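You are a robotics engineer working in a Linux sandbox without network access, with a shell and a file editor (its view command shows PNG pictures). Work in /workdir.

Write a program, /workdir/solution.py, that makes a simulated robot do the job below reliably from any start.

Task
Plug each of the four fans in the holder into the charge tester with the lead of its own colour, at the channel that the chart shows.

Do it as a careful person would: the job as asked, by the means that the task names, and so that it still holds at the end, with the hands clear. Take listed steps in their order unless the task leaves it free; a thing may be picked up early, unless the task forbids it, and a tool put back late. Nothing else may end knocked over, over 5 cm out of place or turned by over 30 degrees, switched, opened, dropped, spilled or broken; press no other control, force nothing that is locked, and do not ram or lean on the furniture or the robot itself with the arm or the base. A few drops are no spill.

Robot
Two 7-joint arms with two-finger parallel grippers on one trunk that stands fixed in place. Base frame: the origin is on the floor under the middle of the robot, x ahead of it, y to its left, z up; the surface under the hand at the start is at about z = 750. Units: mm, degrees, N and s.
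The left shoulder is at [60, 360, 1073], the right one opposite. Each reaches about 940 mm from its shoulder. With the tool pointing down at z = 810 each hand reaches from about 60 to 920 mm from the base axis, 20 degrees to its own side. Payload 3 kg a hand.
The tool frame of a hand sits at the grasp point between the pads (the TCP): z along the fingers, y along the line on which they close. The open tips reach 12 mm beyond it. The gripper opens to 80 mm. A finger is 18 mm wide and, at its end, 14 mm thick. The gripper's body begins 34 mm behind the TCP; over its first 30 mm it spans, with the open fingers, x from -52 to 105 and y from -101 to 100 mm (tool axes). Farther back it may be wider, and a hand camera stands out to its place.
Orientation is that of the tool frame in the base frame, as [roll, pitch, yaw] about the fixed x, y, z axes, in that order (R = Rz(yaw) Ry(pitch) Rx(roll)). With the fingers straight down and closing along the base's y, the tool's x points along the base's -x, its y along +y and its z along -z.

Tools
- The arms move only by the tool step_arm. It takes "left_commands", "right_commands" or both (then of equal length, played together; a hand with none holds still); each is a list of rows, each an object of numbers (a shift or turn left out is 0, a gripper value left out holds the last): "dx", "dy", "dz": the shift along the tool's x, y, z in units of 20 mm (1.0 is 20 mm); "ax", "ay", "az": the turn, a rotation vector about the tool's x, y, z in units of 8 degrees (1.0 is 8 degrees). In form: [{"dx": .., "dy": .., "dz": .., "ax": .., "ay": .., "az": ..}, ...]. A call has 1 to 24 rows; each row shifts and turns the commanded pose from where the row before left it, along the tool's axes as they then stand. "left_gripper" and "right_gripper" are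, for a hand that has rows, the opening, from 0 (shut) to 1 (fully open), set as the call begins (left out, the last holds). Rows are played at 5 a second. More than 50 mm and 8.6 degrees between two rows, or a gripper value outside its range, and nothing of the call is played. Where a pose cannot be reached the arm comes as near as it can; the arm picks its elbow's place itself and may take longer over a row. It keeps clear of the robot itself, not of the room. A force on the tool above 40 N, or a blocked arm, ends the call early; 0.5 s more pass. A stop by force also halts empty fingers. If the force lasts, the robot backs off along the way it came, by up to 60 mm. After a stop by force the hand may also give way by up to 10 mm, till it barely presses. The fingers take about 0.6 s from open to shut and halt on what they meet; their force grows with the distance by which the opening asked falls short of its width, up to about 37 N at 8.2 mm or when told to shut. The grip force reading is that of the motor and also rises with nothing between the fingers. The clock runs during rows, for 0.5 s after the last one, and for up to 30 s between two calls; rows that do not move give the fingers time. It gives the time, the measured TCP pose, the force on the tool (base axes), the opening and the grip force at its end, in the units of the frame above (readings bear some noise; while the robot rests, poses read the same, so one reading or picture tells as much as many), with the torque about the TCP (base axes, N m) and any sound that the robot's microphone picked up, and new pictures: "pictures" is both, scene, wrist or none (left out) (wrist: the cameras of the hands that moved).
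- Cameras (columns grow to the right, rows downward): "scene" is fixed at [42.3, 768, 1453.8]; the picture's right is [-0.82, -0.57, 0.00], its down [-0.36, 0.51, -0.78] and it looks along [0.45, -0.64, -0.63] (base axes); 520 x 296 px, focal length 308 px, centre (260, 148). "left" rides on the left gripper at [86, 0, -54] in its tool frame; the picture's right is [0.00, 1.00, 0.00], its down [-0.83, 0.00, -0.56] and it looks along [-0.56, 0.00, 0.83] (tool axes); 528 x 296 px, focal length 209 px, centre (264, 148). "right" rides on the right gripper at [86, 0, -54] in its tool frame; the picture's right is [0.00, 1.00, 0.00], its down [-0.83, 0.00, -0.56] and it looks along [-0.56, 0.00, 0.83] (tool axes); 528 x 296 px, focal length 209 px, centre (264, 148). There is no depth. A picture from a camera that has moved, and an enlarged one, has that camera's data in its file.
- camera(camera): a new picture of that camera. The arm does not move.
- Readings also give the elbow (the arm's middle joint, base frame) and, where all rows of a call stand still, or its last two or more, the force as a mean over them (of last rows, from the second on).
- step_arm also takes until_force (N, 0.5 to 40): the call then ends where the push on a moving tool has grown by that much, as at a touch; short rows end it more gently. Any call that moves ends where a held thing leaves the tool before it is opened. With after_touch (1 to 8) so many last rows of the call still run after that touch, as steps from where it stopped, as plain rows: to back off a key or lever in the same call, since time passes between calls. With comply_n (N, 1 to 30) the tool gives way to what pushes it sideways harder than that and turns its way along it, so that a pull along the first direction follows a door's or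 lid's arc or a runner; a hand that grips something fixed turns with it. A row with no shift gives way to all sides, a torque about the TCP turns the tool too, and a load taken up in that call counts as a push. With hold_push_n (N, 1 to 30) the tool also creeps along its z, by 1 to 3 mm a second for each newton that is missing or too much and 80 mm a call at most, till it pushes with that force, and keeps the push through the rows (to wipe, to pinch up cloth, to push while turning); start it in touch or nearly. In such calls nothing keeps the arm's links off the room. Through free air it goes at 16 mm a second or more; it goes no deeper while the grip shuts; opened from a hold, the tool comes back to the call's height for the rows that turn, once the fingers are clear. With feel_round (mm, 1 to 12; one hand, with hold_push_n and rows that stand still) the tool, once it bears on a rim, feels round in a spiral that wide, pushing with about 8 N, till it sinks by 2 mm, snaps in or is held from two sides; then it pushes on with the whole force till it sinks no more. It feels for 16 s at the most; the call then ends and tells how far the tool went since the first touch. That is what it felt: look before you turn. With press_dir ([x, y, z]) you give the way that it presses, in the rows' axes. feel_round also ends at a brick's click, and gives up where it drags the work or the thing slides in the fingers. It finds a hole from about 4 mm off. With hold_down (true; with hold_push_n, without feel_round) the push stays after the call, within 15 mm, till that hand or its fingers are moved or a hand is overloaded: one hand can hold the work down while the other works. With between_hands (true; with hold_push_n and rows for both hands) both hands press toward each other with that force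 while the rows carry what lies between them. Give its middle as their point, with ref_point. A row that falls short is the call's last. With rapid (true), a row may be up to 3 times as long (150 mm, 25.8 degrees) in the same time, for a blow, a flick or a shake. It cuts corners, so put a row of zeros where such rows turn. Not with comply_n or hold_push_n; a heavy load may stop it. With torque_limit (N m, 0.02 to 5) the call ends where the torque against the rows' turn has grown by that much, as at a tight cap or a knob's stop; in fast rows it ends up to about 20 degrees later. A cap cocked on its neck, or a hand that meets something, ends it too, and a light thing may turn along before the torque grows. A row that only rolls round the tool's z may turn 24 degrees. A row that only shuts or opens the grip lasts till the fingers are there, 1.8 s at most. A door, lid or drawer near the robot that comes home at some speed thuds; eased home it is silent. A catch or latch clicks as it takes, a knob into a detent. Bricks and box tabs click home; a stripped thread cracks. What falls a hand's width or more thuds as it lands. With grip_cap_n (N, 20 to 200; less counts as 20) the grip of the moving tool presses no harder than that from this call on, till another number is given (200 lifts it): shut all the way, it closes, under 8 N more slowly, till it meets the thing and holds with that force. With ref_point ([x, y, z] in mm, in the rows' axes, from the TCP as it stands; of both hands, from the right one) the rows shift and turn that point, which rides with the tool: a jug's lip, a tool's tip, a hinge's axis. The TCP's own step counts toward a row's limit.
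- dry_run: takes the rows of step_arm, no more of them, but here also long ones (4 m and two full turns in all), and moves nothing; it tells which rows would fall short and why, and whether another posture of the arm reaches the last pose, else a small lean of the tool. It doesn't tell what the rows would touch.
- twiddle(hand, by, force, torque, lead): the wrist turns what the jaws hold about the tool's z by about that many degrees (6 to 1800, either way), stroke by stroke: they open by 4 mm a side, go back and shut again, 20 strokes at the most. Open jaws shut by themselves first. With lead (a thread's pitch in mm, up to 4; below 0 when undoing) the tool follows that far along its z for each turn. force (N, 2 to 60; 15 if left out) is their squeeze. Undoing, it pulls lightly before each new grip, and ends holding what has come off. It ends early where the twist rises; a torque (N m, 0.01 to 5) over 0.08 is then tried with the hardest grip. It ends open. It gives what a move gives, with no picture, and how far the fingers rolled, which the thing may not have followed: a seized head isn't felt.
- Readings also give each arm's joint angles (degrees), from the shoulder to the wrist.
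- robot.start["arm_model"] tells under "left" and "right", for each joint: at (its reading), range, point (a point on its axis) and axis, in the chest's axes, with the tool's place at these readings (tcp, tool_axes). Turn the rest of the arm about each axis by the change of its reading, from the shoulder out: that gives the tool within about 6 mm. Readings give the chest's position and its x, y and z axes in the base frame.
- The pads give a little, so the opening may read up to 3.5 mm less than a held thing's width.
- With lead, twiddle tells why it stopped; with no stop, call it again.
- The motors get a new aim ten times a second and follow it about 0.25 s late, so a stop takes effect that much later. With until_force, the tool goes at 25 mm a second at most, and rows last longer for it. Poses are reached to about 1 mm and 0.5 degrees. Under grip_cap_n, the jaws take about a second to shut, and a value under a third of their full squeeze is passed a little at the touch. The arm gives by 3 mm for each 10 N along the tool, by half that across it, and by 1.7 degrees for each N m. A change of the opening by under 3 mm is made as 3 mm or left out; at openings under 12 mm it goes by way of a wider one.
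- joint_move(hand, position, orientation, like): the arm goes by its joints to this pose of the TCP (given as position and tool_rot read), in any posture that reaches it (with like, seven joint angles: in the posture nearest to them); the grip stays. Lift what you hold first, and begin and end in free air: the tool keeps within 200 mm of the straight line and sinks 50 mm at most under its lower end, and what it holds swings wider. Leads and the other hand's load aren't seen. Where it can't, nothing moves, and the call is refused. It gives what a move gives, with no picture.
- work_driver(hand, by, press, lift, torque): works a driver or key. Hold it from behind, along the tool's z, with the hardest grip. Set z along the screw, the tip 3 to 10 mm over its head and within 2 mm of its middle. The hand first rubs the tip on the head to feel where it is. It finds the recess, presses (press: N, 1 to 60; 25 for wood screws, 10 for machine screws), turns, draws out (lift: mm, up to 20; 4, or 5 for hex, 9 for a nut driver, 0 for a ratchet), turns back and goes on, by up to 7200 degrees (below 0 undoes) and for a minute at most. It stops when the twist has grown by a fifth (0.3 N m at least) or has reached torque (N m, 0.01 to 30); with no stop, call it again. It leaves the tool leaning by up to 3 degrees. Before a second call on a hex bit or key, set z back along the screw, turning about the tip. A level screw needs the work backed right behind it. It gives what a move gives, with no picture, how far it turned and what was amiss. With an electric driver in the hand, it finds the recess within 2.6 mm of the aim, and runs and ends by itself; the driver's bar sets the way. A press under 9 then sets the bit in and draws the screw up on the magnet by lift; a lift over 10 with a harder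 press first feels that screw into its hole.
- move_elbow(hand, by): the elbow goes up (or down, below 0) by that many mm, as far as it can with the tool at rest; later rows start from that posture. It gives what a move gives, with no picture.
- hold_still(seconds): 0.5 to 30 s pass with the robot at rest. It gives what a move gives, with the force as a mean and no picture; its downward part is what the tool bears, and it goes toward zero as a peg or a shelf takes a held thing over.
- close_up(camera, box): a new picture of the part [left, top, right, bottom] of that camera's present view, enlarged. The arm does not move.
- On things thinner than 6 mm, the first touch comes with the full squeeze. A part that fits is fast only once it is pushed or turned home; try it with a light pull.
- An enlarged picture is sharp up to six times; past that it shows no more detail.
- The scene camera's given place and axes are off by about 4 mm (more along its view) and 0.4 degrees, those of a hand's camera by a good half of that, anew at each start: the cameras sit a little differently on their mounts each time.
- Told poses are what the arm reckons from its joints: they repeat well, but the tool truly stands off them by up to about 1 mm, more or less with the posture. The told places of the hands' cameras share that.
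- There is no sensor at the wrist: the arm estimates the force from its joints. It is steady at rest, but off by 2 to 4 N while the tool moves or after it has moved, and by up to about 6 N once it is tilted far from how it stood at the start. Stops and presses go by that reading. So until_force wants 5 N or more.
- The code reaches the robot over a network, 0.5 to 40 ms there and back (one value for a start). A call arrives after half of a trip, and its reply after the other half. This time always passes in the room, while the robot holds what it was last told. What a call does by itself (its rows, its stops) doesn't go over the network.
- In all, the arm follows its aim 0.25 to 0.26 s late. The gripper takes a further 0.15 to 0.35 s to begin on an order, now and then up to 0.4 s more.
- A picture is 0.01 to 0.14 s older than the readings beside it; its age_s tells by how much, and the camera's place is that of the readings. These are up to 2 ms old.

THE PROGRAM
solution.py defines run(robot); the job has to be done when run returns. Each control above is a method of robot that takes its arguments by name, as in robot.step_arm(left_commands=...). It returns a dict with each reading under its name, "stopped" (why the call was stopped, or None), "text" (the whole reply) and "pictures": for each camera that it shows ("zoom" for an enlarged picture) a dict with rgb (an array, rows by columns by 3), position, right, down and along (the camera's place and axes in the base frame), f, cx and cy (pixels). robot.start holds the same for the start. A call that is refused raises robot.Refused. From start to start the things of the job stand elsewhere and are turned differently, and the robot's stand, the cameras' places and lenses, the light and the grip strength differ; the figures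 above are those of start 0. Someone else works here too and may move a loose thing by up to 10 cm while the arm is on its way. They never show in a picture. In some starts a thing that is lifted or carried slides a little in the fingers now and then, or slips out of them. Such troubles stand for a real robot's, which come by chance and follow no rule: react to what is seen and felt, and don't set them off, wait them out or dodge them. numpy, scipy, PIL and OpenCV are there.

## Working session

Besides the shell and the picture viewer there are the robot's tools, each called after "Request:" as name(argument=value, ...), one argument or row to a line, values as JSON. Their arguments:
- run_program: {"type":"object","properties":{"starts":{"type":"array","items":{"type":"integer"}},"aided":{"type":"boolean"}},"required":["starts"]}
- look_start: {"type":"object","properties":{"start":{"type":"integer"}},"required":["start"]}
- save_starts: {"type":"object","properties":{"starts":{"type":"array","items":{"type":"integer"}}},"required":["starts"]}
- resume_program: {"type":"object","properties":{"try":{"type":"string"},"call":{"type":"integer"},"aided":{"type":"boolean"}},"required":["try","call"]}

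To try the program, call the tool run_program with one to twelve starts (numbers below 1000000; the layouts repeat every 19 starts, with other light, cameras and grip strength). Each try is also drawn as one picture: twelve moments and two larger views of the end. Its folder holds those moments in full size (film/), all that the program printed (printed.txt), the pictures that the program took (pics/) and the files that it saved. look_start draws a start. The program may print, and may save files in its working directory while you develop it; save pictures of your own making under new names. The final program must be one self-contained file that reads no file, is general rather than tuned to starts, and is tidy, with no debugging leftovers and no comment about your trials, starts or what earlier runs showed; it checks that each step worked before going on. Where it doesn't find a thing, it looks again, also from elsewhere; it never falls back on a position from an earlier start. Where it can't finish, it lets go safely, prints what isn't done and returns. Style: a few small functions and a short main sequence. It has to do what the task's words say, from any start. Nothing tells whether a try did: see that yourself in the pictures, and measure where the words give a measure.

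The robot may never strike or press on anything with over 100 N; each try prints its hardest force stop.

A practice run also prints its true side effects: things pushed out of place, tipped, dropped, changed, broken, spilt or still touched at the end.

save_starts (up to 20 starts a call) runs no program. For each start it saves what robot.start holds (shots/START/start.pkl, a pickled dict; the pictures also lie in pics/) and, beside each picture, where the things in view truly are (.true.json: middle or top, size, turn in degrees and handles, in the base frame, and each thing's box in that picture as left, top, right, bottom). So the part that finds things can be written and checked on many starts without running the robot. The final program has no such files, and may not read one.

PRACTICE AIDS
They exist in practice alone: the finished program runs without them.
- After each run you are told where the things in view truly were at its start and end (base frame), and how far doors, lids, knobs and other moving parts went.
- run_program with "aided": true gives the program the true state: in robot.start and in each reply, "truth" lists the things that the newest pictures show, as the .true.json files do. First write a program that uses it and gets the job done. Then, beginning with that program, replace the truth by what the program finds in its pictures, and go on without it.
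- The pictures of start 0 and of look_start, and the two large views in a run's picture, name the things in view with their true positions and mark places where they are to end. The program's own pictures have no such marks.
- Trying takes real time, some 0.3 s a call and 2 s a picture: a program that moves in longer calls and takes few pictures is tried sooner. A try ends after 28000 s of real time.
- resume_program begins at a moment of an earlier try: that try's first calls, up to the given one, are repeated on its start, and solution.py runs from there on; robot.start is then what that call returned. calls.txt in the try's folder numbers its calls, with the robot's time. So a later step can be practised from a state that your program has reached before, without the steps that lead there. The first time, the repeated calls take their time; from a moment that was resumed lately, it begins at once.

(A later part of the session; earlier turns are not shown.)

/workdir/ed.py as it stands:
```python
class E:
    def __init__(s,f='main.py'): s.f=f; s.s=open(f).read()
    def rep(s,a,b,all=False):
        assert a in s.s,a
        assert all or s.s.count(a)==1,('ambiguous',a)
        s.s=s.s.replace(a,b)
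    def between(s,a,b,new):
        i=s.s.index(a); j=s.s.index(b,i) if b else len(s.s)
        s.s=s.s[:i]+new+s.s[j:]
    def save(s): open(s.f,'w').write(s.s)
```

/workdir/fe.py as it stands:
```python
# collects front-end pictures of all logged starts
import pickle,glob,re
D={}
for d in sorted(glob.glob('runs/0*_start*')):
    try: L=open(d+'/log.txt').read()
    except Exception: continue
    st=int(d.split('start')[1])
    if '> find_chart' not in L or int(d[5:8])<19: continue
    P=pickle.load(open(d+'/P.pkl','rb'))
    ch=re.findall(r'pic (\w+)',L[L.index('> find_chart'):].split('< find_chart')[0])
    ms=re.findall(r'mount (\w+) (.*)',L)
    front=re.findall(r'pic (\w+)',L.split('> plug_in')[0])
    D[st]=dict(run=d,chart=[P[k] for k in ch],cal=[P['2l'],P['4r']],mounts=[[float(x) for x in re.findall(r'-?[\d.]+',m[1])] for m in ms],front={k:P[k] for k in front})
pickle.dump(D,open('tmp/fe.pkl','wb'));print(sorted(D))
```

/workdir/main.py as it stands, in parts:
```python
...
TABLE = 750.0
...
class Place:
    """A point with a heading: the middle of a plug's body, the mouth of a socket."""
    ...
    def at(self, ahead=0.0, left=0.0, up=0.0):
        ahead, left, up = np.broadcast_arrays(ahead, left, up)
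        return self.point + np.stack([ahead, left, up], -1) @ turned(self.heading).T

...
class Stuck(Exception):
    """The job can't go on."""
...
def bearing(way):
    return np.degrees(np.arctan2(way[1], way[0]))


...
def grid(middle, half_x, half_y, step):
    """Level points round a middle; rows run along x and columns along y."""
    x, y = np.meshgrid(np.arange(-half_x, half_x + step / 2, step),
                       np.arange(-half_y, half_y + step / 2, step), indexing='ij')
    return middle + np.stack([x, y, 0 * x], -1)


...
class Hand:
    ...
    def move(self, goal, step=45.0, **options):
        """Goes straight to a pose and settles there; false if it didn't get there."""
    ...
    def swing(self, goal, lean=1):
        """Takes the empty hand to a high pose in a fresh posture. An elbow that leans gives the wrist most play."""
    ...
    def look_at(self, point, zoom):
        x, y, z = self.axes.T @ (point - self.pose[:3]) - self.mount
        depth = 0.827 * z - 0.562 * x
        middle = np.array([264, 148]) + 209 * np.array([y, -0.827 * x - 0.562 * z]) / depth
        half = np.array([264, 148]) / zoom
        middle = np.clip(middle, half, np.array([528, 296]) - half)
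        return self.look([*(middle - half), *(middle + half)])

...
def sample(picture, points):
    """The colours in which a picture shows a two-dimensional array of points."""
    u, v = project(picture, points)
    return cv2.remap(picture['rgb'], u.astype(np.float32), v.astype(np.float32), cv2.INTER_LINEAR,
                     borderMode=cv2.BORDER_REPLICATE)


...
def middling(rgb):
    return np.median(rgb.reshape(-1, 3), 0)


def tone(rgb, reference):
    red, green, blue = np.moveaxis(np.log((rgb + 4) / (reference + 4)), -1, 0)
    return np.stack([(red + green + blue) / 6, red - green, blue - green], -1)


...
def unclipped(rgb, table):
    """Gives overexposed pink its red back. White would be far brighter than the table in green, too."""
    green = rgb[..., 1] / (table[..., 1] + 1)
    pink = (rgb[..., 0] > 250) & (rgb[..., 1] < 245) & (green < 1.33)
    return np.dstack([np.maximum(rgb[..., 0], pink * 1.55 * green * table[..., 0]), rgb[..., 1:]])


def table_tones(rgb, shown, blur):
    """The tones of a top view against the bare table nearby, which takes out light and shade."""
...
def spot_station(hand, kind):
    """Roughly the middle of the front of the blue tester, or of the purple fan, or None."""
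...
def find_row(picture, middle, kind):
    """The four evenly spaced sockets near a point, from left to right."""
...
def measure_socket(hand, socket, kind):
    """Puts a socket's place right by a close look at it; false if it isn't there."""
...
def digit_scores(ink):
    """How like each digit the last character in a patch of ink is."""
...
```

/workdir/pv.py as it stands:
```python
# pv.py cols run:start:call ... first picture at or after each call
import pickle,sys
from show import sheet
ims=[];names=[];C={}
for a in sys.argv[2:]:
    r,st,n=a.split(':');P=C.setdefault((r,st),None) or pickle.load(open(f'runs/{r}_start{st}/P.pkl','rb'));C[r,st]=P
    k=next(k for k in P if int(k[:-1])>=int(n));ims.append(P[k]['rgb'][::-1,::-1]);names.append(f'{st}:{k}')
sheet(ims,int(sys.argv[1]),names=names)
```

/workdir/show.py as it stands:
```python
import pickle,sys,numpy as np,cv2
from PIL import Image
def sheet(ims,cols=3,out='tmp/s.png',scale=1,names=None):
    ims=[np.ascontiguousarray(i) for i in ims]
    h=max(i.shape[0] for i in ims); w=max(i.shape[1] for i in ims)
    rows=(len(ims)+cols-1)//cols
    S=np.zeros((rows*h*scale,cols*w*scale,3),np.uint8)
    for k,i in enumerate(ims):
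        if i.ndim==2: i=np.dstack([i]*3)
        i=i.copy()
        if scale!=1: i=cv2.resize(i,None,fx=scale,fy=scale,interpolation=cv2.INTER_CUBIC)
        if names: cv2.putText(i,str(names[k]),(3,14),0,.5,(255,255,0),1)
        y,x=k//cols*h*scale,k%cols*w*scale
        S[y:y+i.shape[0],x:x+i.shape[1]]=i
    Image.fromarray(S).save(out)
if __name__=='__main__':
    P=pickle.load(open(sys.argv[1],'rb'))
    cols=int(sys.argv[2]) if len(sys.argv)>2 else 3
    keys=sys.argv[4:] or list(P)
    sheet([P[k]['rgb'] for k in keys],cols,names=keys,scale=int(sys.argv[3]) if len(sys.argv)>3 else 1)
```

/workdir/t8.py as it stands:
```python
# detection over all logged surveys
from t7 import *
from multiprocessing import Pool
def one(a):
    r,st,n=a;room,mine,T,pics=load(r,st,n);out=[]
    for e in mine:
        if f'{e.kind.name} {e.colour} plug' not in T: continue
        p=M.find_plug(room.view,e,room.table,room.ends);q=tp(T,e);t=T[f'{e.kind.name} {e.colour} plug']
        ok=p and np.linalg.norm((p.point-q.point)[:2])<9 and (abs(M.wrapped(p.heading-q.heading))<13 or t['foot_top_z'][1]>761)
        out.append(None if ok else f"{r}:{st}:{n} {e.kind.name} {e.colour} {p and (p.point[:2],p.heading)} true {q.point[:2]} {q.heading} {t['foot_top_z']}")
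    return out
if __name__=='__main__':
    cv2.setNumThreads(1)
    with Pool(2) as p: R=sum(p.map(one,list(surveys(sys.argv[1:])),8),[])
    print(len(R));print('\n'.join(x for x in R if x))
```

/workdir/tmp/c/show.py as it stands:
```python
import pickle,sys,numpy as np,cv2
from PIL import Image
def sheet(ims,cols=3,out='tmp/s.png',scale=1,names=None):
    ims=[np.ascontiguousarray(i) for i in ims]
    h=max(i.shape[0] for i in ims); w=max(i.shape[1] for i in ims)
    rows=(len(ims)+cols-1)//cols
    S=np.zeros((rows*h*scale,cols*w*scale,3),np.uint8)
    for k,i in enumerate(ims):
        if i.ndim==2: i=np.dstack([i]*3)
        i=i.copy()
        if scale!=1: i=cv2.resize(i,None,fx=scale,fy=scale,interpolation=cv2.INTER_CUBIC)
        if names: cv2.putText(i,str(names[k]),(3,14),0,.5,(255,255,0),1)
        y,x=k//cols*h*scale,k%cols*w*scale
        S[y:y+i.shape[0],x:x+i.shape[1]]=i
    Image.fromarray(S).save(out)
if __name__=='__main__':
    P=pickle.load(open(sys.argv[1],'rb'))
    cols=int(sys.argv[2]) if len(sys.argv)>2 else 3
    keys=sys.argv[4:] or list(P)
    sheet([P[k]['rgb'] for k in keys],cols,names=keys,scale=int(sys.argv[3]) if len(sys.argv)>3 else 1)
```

View /workdir/tmp/s.png

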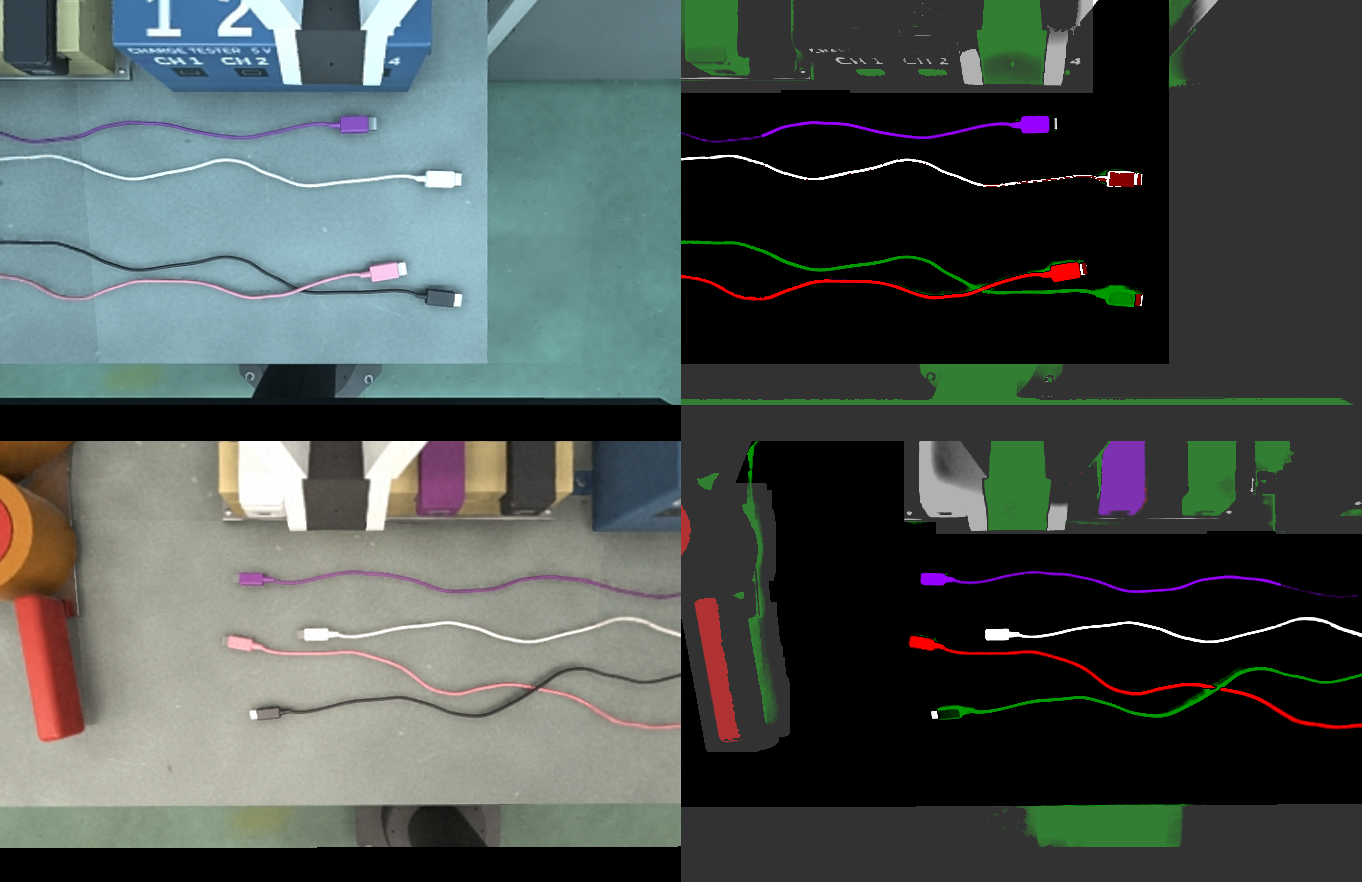

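```bash
cd /workdir && python3 - <<'E'
from ed import E
e=E()
e.between('def unclipped(','def table_tones(','''def unclipped(rgb, table):
    """Gives overexposed colours back what they lost. White is far brighter than the table in green, pink isn't."""
    ratios, clipped = rgb / (table + 1), rgb > 248
    green = np.where(clipped[..., 1], np.maximum(ratios.max(-1), 1.5), ratios[..., 1])
    red = np.where(green < 1.33, 1.55 * green, green)
    return np.maximum(rgb, clipped * table * np.dstack([red, green, green]))


''')
e.rep("key=lambda guess: -guess[0])[:4]","key=lambda guess: -guess[0])[:6]")
e.between('def find_sockets(','def digit_scores(','''def measure_row(hand, row, kind):
    """The sockets of a row as measured from close by, or None. A row that misses one is tried shifted, too."""
    for shift in (0, -kind.pitch, kind.pitch):
        sockets = [Place(socket.at(0, shift), socket.heading) for socket in row]
        if all(measure_socket(hand, socket, kind) for socket in sockets):
            across = sockets[0].point - sockets[-1].point
            return [Place(socket.point, bearing(across) - 90) for socket in sockets]
    return None


def find_sockets(hand, kind):
    """The sockets of a station from left to right, and the tones of what is above them."""
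    for x, y in ((480, 0), (560, 0), (480, 200), (480, -200), (420, 0)):
        hand.move(np.array([x, y + 115 + 215 * hand.outward, 1200, 0, 0]), opening=80)
        middle = spot_station(hand, kind)
        if middle is None:
            continue
        hand.swing(np.r_[middle + (-45, 0, 105), 0, 10])
        picture = hand.look_at(middle, 1.3)
        if sockets := measure_row(hand, find_row(picture, middle, kind), kind):
            table = middling(sample(picture, grid(np.r_[middle[0] - 60, middle[1], TABLE], 30, 100, 2)))
            tops = [middling(sample(picture, grid(socket.at(15, 0, 16), 6, 8, 1))) for socket in sockets]
            return sockets, tone(unclipped(np.array([tops]), table)[0], table)
    raise Stuck(f'the sockets for the {kind.name} plugs were not found')


''')
e.save()
E
python3 rp.py 032:226:49 | sed 's/np.int64//; s/array//g'; python3 pv.py 3 032:228:2 032:228:26 032:228:29 032:215:2 032:215:4 032:215:29;  grep "socket \|mount" runs/032_start215/log.txt | cut -c1-120
```

```text
032:226:49 white (([ 421., -198.]), (-90)) (([ 422.2, -199.5]), -92.0) 0.95
032:226:49 pink (([ 329., -144.]), (-82)) (([ 329.3, -143.6]), -81.0) 0.97
032:226:49 purple (([ 476., -113.]), (-90)) (([ 476.9, -113.5]), -89.0) 0.99
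032:226:49 black (([ 304., -198.]), (-98)) (([ 303.5, -199.5]), -96.0) 0.90
[2 t=3] mount left [84.91, 0.22, -51.92]
[4 t=6] mount right [86.3, -2.25, -52.83]
[37 t=44] socket small white P([508.1 341.5 796.5] 0) err [-1.9  1.5  0. ]
[37 t=44] socket wide white P([508.9 -73.9 796.5] -0) err [-1.1 -0.9  0. ]
[37 t=44] socket small pink P([508.7 265.6 796.5] 0) err [-1.3  1.6  0. ]
[37 t=44] socket wide pink P([ 508.4 -182.1  796.5] -0) err [-1.6 -1.1  0. ]
[37 t=44] socket small purple P([508.7 189.8 796.5] 0) err [-1.3  1.8  0. ]
[37 t=44] socket wide purple P([508.9 -19.9 796.5] -0) err [-1.1 -0.9  0. ]
[37 t=44] socket small black P([508.8 113.7 796.5] 0) err [-1.2  1.7  0. ]
[37 t=44] socket wide black P([ 508.6 -128.1  796.5] -0) err [-1.4 -1.1  0. ]
```

View /workdir/tmp/s.png

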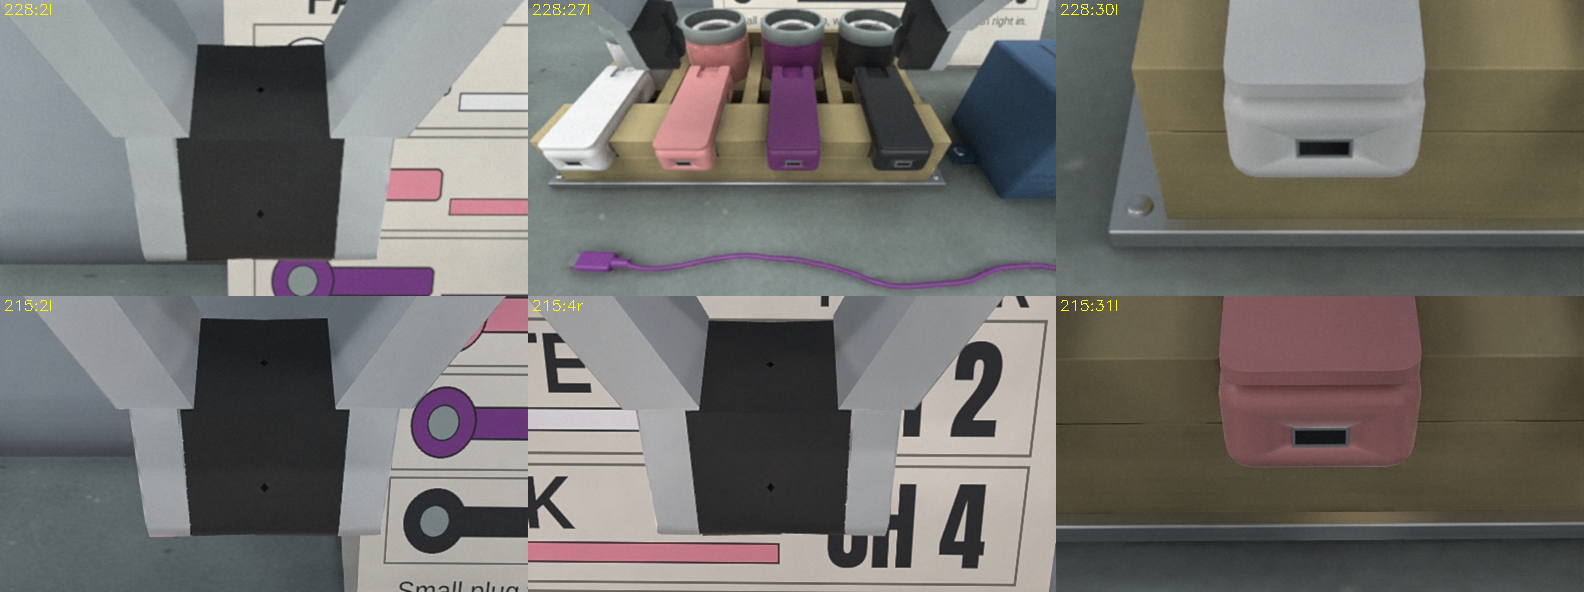

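```bash
cd /workdir && export OMP_NUM_THREADS=1 OPENBLAS_NUM_THREADS=1; python3 fe.py > /dev/null; python3 t24.py; time python3 t8.py 030 031 032 029 2>&1 | sed 's/np.int64//; s/array//g'
```

```text
55
107 left {'blur': 1.3, 'noise': 4} NONE
225 left {'blur': 1.3, 'noise': 4} NONE
226 left {'blur': 1.3, 'noise': 4} NONE
Still running in the background as job /tmp/bash_jobs.1000/5119be0b8a04 (pid 8081).
```

```bash
cd /workdir; cat /tmp/bash_jobs.1000/5119be0b8a04/rc 2>/dev/null; tail -50 /tmp/bash_jobs.1000/5119be0b8a04/stdout; tail -5 /tmp/bash_jobs.1000/5119be0b8a04/stderr; ls runs | tail -5; wc -l main.py
```

```text
55
107 left {'blur': 1.3, 'noise': 4} NONE
225 left {'blur': 1.3, 'noise': 4} NONE
226 left {'blur': 1.3, 'noise': 4} NONE
032_start227
032_start228
032_start229
032_start230
032_start231
1126 main.py
```

```bash
cd /workdir; sed -n 1,420p main.py
```

```text
"""Plug each fan into the charge tester with the lead of its own colour, at the charted channel.

The left hand puts the small plugs into the fans, the right hand the wide plugs into the tester.
A plug is taken from the table by its sides and felt into its socket until it snaps. One that the
hand can't take that way is first laid on a free spot, pinched by its ends or drawn by its cable.
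The table is surveyed anew before each move, and in the end each plug is felt for and pressed home.

Units are mm and degrees. A pose is [x, y, z, yaw, tilt]: at yaw 0 the fingers close along y with
the camera behind them, and a positive tilt points them away from the camera.
"""
from dataclasses import dataclass, field, replace
from functools import lru_cache, partial
from itertools import combinations, permutations, product

import cv2
import numpy as np
from scipy.spatial.transform import Rotation

TABLE = 750.0
SOCKET_HEIGHT = 46.5
LEAD_SPAN = 480.0
HOVER = 60.0
RIM = 24
UP = np.array([0, 0, 1.0, 0, 0])

# Brightness, redness and blueness of each colour, as log ratios to the bare table.
TONES = {'white': (0.28, 0.05, 0.02), 'pink': (0.16, 0.47, 0.11),
         'purple': (-0.11, 0.66, 0.73), 'black': (-0.42, 0.05, 0.04)}
DIGITS = {1: '...##. .####. ...##. ...##. ...##. ...##. ...##.',
          2: '.####. ##..## ....## ...##. .##... ##.... ######',
          3: '.####. ##..## ....## ..###. ....## ##..## .####.',
          4: '..###. .####. .#.##. ##.##. ###### ...##. ...##.'}


@dataclass(frozen=True)
class Kind:
    """The measures of one kind of plug and of the station with the four sockets for it."""
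    name: str
    length: float
    width: float
    height: float
    tip: tuple        # length and width of the metal tip
    tilt: float       # lean of the hand that keeps it off the station
    port: tuple       # half width and half height of the dark patch that marks a socket
    pitch: float      # from socket to socket
    blocks: tuple     # the station's parts: how far behind the sockets they begin, half width, height

    def on_edge(self):
        return replace(self, width=self.height, height=self.width)


SMALL = Kind('small', 24, 11.5, 7.5, (6.5, 8.3), 0, (4.6, 1.6), 76, ((-3, 136, 63), (9, 168, 50)))
WIDE = Kind('wide', 28, 16, 9, (9, 12), 6, (13.5, 8.5), 54, ((-3, 122, 89),))


@dataclass
class Place:
    """A point with a heading: the middle of a plug's body, the mouth of a socket."""
    point: np.ndarray
    heading: float

    def at(self, ahead=0.0, left=0.0, up=0.0):
        ahead, left, up = np.broadcast_arrays(ahead, left, up)
        return self.point + np.stack([ahead, left, up], -1) @ turned(self.heading).T

    def offsets(self, points):
        """How far ahead and to the left of this place some points are."""
        return np.moveaxis((points - self.point) @ turned(self.heading), -1, 0)[:2]


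@dataclass(eq=False)
class End:
    """One end of a lead and the socket that it belongs in."""
    colour: str
    kind: Kind
    socket: Place
    far_socket: Place
    plugged: bool = False
    tries: int = 0    # to plug it in
    moves: int = 0    # to lay it elsewhere
    misses: list = field(default_factory=list)    # grasps that didn't get it
    decoys: list = field(default_factory=list)    # places where something else looked like it

    @property
    def inward(self):
        """The shift of a pose by 1 mm into the socket."""
        return np.r_[turned(self.socket.heading)[:, 0], 0, 0]

    def unwound(self, heading):
        """A heading of the plug, counted from the way that it points when the lead lies straight."""
        straight = bearing(self.socket.point - self.far_socket.point)
        return round(straight + wrapped(heading - straight))


@dataclass
class Grasp:
    """A way to hold a plug: by its sides or pinched by its ends, the hand turned against it."""
    pinch: bool
    turn: float
    tilt: float


class Stuck(Exception):
    """The job can't go on."""


# ---------------------------------------------------------------- geometry

def turned(angle):
    """The rotation about the vertical."""
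    cos, sin = np.cos(np.radians(angle)), np.sin(np.radians(angle))
    return np.array([[cos, -sin, 0], [sin, cos, 0], [0, 0, 1]])


def wrapped(angle):
    return (angle + 180) % 360 - 180


def bearing(way):
    return np.degrees(np.arctan2(way[1], way[0]))


def ramp(value, low, high):
    return np.clip((value - low) / (high - low), 0, 1)


def tool_axes(pose):
    cos, sin = np.cos(np.radians(pose[4])), np.sin(np.radians(pose[4]))
    return turned(pose[3]) @ np.array([[-cos, 0, sin], [0, 1, 0], [-sin, 0, -cos]])


def pose_at(place, ahead, up, tilt, left=0.0):
    """A pose near a place, facing the way it heads."""
    return np.r_[place.at(ahead, left, up), place.heading, tilt]


def grid(middle, half_x, half_y, step):
    """Level points round a middle; rows run along x and columns along y."""
    x, y = np.meshgrid(np.arange(-half_x, half_x + step / 2, step),
                       np.arange(-half_y, half_y + step / 2, step), indexing='ij')
    return middle + np.stack([x, y, 0 * x], -1)


def distance_to_lines(point, start, ends):
    """How far a point is from the stretches between a start and each of some ends."""
    ways = ends - start
    share = np.clip(ways @ (point - start) / (np.square(ways).sum(-1) + 1), 0, 1)
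    return np.linalg.norm(start + share[:, None] * ways - point, axis=-1)


def peak(score):
    return np.unravel_index(np.argmax(score), score.shape)


# ---------------------------------------------------------------- the hands

class Hand:
    """One arm with its gripper and camera."""

    def __init__(self, robot, side, sounds):
        self.robot, self.side, self.sounds = robot, side, sounds
        self.outward = 1 if side == 'left' else -1
        self.shoulder = np.array([60, 360 * self.outward, 1073.0])
        self.mount = np.array([85.6, 0, -53.7])
        self.pose = np.zeros(5)
        self.read(robot.start)

    def listen(self, reply):
        """Notes the sounds of a plug going home or coming out."""
        heard = reply.get('text', '').partition('heard:')[2]
        self.sounds.update(sound for sound in ('snap', 'pop') if sound in heard)
        return reply

    def read(self, reply):
        self.reply = self.listen(reply)
        self.width = reply[self.side + '_grip_width']
        self.axes = Rotation.from_euler('xyz', reply[self.side + '_tool_rot'], degrees=True).as_matrix()
        yaw = np.degrees(np.arctan2(-self.axes[0, 1], self.axes[1, 1]))
        tilt = np.degrees(np.arctan2(-self.axes[2, 0], -self.axes[2, 2]))
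        self.pose = np.r_[reply[self.side + '_position'], self.pose[3] + wrapped(yaw - self.pose[3]), tilt]

    def play(self, rows, opening=None, **options):
        """Plays rows; false if they were stopped."""
        if opening is not None:
            options[self.side + '_gripper'] = opening / 80
        for first in range(0, len(rows), 20):
            self.read(self.robot.step_arm(**{self.side + '_commands': rows[first:first + 20]}, **options))
            if self.reply['stopped']:
                return False
        return True

    def rows(self, poses):
        """The rows that lead from here through some poses."""
        rows, point, axes = [], self.pose[:3], self.axes
        for pose in poses:
            shift = axes.T @ (pose[:3] - point) / 20
            point, before, axes = pose[:3], axes, tool_axes(pose)
            turn = Rotation.from_matrix(before.T @ axes).as_rotvec(degrees=True) / 8
            rows.append(dict(zip(('dx', 'dy', 'dz', 'ax', 'ay', 'az'), map(float, [*shift, *turn]))))
        return rows

    def move(self, goal, step=45.0, **options):
        """Goes straight to a pose and settles there; false if it didn't get there."""
        way = goal - self.pose
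        count = int(max(np.linalg.norm(way[:3]) / step, np.linalg.norm(way[3:]) / 8)) + 1
        askew = Rotation.from_matrix(self.axes.T @ tool_axes(self.pose)).magnitude() > np.radians(0.5)
        rows = self.rows(np.linspace(self.pose, goal, count + 1)[0 if askew else 1:])
        if askew:
            rows[:1] = [{key: value / 5 for key, value in rows[0].items()}] * 5
        return self.play(rows + [{}] * 2, **options) and np.abs(goal - self.pose).max() < 6

    def can_follow(self, poses):
        """Whether the arm, as it stands, can go straight from one pose to the next."""
        path = [pose for start, goal in zip([self.pose] + poses, poses) for pose in np.linspace(start, goal, 4)[1:]]
        return 'every row is in reach' in self.robot.dry_run(**{self.side + '_commands': self.rows(path)})['text']

    def align(self, goal, **options):
        """Goes to a pose and takes out what it was missed by."""
        return self.move(goal, **options) and (np.abs(goal - self.pose).max() < 0.4 or self.move(goal))

    def swing(self, goal, lean=1):
        """Takes the empty hand to a high pose in a fresh posture. An elbow that leans gives the wrist most play."""
        if self.pose[2] < TABLE + 110:
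            self.move(np.r_[self.pose[:2], TABLE + 120, self.pose[3:]])
        angles = Rotation.from_matrix(tool_axes(goal)).as_euler('xyz', degrees=True)
        posture = [-72 * lean, -30, 80 * lean, 130, 28 * lean, 87, 0]
        try:
            self.read(self.robot.joint_move(hand=self.side, position=goal[:3].tolist(), orientation=angles.tolist(),
                                            like=posture))
            self.pose[3] = wrapped(self.pose[3])
        except self.robot.Refused:
            self.move(goal)

    def grip(self, opening):
        self.play([{}] * 7, opening)
        return self.width

    def reaches(self, pose):
        """Whether the arm gets to a pose with ease, without folding up or stretching out."""
        axis = tool_axes(pose)[:, 2]
        way = pose[:3] - 207 * axis - self.shoulder
        return 222 < np.hypot(way @ axis, np.linalg.norm(np.cross(way, axis)) - 88) < 700

    def look(self, box=None):
        """A picture of the whole view or of a part of it, from the calibrated place of the camera."""
        if box is None:
            picture = self.listen(self.robot.camera(camera=self.side))['pictures'][self.side]
        else:
            picture = self.listen(self.robot.close_up(camera=self.side, box=[int(v) for v in box]))['pictures']['zoom']
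        return dict(picture, position=self.pose[:3] + self.axes @ self.mount, rgb=picture['rgb'].astype(np.float32))

    def look_at(self, point, zoom):
        x, y, z = self.axes.T @ (point - self.pose[:3]) - self.mount
        depth = 0.827 * z - 0.562 * x
        middle = np.array([264, 148]) + 209 * np.array([y, -0.827 * x - 0.562 * z]) / depth
        half = np.array([264, 148]) / zoom
        middle = np.clip(middle, half, np.array([528, 296]) - half)
        return self.look([*(middle - half), *(middle + half)])

    def calibrate(self):
        """Finds where the camera sits from how it sees the dark pads of the shut fingers, which end in a step."""
        self.grip(0)
        y, z = np.arange(-16, 16, 0.05), np.arange(12, -18, -0.05)
        face = np.stack(np.broadcast_arrays(9.0, y, z[:, None]), -1)
        grey = sample(self.look([198, 196, 330, 270]), self.pose[:3] + face @ self.axes.T).mean(-1)
        across, middle = np.median(grey[120:260], 0), len(y) // 2
        bright = grey > (across[middle] + np.percentile(across, 85)) / 2
        left, right = y[middle - bright[:, middle::-1].argmax(1)], y[middle + bright[:, middle:].argmax(1)]
        for pads in blobs(abs(right - left - 17)[:, None] < 1.9)[:1]:
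            rows = np.flatnonzero(pads)
            left, right = np.median(left[rows[-160:]]), np.median(right[rows[-160:]])
            seen = np.array([9, (left + right) / 2, z[rows[-1]]])
            self.mount = np.array([9, 0, -4.85]) - (seen - self.mount) * 16.6 / (right - left)

    def stow(self):
        """Takes the hand up and out of the other one's way."""
        self.swing(np.array([480, 480 * self.outward, 1100, 0, 0]), lean=0)


# ---------------------------------------------------------------- pictures

def project(picture, points):
    way = points - picture['position']
    scale = picture['f'] / np.maximum(way @ picture['along'], 1)
    return picture['cx'] + scale * (way @ picture['right']) - 0.5, picture['cy'] + scale * (way @ picture['down']) - 0.5


def sample(picture, points):
    """The colours in which a picture shows a two-dimensional array of points."""
    u, v = project(picture, points)
    return cv2.remap(picture['rgb'], u.astype(np.float32), v.astype(np.float32), cv2.INTER_LINEAR,
                     borderMode=cv2.BORDER_REPLICATE)


def shows(picture, points):
    u, v = project(picture, points)
    rows, columns = picture['rgb'].shape[:2]
    return (u >= 0) & (u <= columns - 1) & (v >= 0) & (v <= rows - 1)


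def middling(rgb):
    return np.median(rgb.reshape(-1, 3), 0)


def tone(rgb, reference):
    red, green, blue = np.moveaxis(np.log((rgb + 4) / (reference + 4)), -1, 0)
    return np.stack([(red + green + blue) / 6, red - green, blue - green], -1)


def strengths(tones):
    """For each colour, how strongly (about 1 in full) each of some tones is of that colour."""
    known = np.array(list(TONES.values()))
    sizes = np.linalg.norm(known, axis=1)
    parts = tones @ (known.T / sizes)
    kept = (parts >= parts.max(-1, keepdims=True)) & (parts > 0.8 * np.linalg.norm(tones, axis=-1, keepdims=True))
    return dict(zip(TONES, np.moveaxis(kept * parts / sizes, -1, 0).astype(np.float32)))


def name_colours(tones, colours):
    """The order of some colours that fits some tones best."""
    return min(permutations(colours), key=lambda order: np.square(tones - [TONES[c] for c in order]).sum())


def unclipped(rgb, table):
    """Gives overexposed colours back what they lost. White is far brighter than the table in green, pink isn't."""
    ratios, clipped = rgb / (table + 1), rgb > 248
    green = np.where(clipped[..., 1], np.maximum(ratios.max(-1), 1.5), ratios[..., 1])
    red = np.where(green < 1.33, 1.55 * green, green)
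    return np.maximum(rgb, clipped * table * np.dstack([red, green, green]))


def table_tones(rgb, shown, blur):
    """The tones of a top view against the bare table nearby, which takes out light and shade."""
    def smooth(image):
        small = cv2.resize(image, None, fx=0.25, fy=0.25, interpolation=cv2.INTER_AREA)
        return cv2.resize(cv2.GaussianBlur(small, (0, 0), blur / 4), image.shape[1::-1])

    rows, columns = (slice(size // 4, 3 * size // 4) for size in shown.shape)
    table = middling(rgb[rows, columns])
    grey = shown & (np.linalg.norm(tone(rgb, table)[..., 1:], axis=-1) < 0.11)
    for limit in (0.4, 0.3, 0.15):
        bare = grey & (np.linalg.norm(tone(rgb, table) * (2, 3, 3), axis=-1) < limit)
        total = smooth(np.dstack([rgb * bare[..., None], bare]).astype(np.float32))
        table = (total[..., :3] + 0.01 * table) / (total[..., 3:] + 0.01)
    return tone(unclipped(rgb, table), table)


def opened(mask, rows, columns):
    return cv2.morphologyEx(mask.astype(np.uint8), cv2.MORPH_OPEN, np.ones((rows, columns), np.uint8))


def grown(mask, size):
    return cv2.dilate(mask.astype(np.uint8), np.ones((size, size), np.uint8)) > 0


def match(image, pattern):
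    return cv2.matchTemplate(image, pattern, cv2.TM_CCORR)


def blobs(mask):
    """The connected parts of a mask, the largest first."""
    _, labels, stats, _ = cv2.connectedComponentsWithStats(mask.astype(np.uint8))
    return [labels == 1 + i for i in np.argsort(-stats[1:, cv2.CC_STAT_AREA])[:12]]


class TopView:
    """A level patch of the scene as seen in pictures from one place; later pictures count first."""

    def __init__(self, pictures, middle, half_x, half_y, step):
        self.points, self.step, self.camera = grid(middle, half_x, half_y, step), step, pictures[0]['position']
        tones = np.zeros(self.points.shape)
        self.shown = np.zeros(self.points.shape[:2], bool)
        for picture in pictures:
            shown = shows(picture, self.points)
            if shown.any():
                tones[shown] = table_tones(sample(picture, self.points), shown, 14 / step)[shown]
                self.shown |= shown
        self.strengths = strengths(tones)
        sheen = cv2.getStructuringElement(cv2.MORPH_ELLIPSE, (round(5 / step) * 2 + 1,) * 2)
        self.strengths['black'] += cv2.morphologyEx(self.strengths['black'], cv2.MORPH_BLACKHAT, sheen) / 2
        self.shares = {colour: ramp(image, 0.33, 0.68) for colour, image in self.strengths.items()}
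        thick = np.ones((round(7 / step),) * 2, np.uint8)
        self.cables = {name: cv2.morphologyEx(share, cv2.MORPH_TOPHAT, thick) for name, share in self.shares.items()}
        self.covered = np.linalg.norm(tones, axis=-1) > 0.13
        self.slopes = np.gradient(cv2.GaussianBlur(tones * (3, 1, 1), (0, 0), 0.7), step, axis=(0, 1))

    def value(self, image, points):
        """What an image of this view holds at some points."""
        row, column = np.moveaxis((np.atleast_2d(points) - self.points[0, 0])[..., :2] / self.step, -1, 0)
        return cv2.remap(image.astype(np.float32), np.atleast_2d(column).astype(np.float32),
                         np.atleast_2d(row).astype(np.float32), cv2.INTER_LINEAR)

    def others(self, colour):
        """How surely a lead of another colour lies at each point."""
        return sum(share for name, share in self.shares.items() if name != colour)

    def cables_over(self, colour):
        """Where a thin cable of another colour may hide this one."""
        return sum(cable for name, cable in self.cables.items() if name != colour)


# ---------------------------------------------------------------- the stations and the chart

def spot_station(hand, kind):
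    """Roughly the middle of the front of the blue tester, or of the purple fan, or None."""
    points = grid(np.array([650, hand.pose[1], TABLE + kind.blocks[0][2]]), 330, 400, 2)
    picture = hand.look()
    tones = tone(cv2.GaussianBlur(sample(picture, points), (0, 0), 2), middling(picture['rgb']))
    mask = (tones[..., 1] < -0.15) & (tones[..., 2] > 0.15) if kind is WIDE else strengths(tones)['purple'] > 0.4
    for part in blobs(opened(mask & shows(picture, points), 10, 10))[:1]:
        return np.array([points[part][:, 0].min() + 15, points[part][:, 1].mean(), TABLE + SOCKET_HEIGHT])
    return None


def socket_score(picture, points, heading, kind, gap):
    """How much darker the inside of a socket's outline would be than its outside, at each point."""
    def level(left, up):
        offsets = Place(np.zeros(3), heading).at(0, left, up)
        return np.mean([np.log(sample(picture, points + offset)[..., 2] + 4) for offset in offsets], 0)
```

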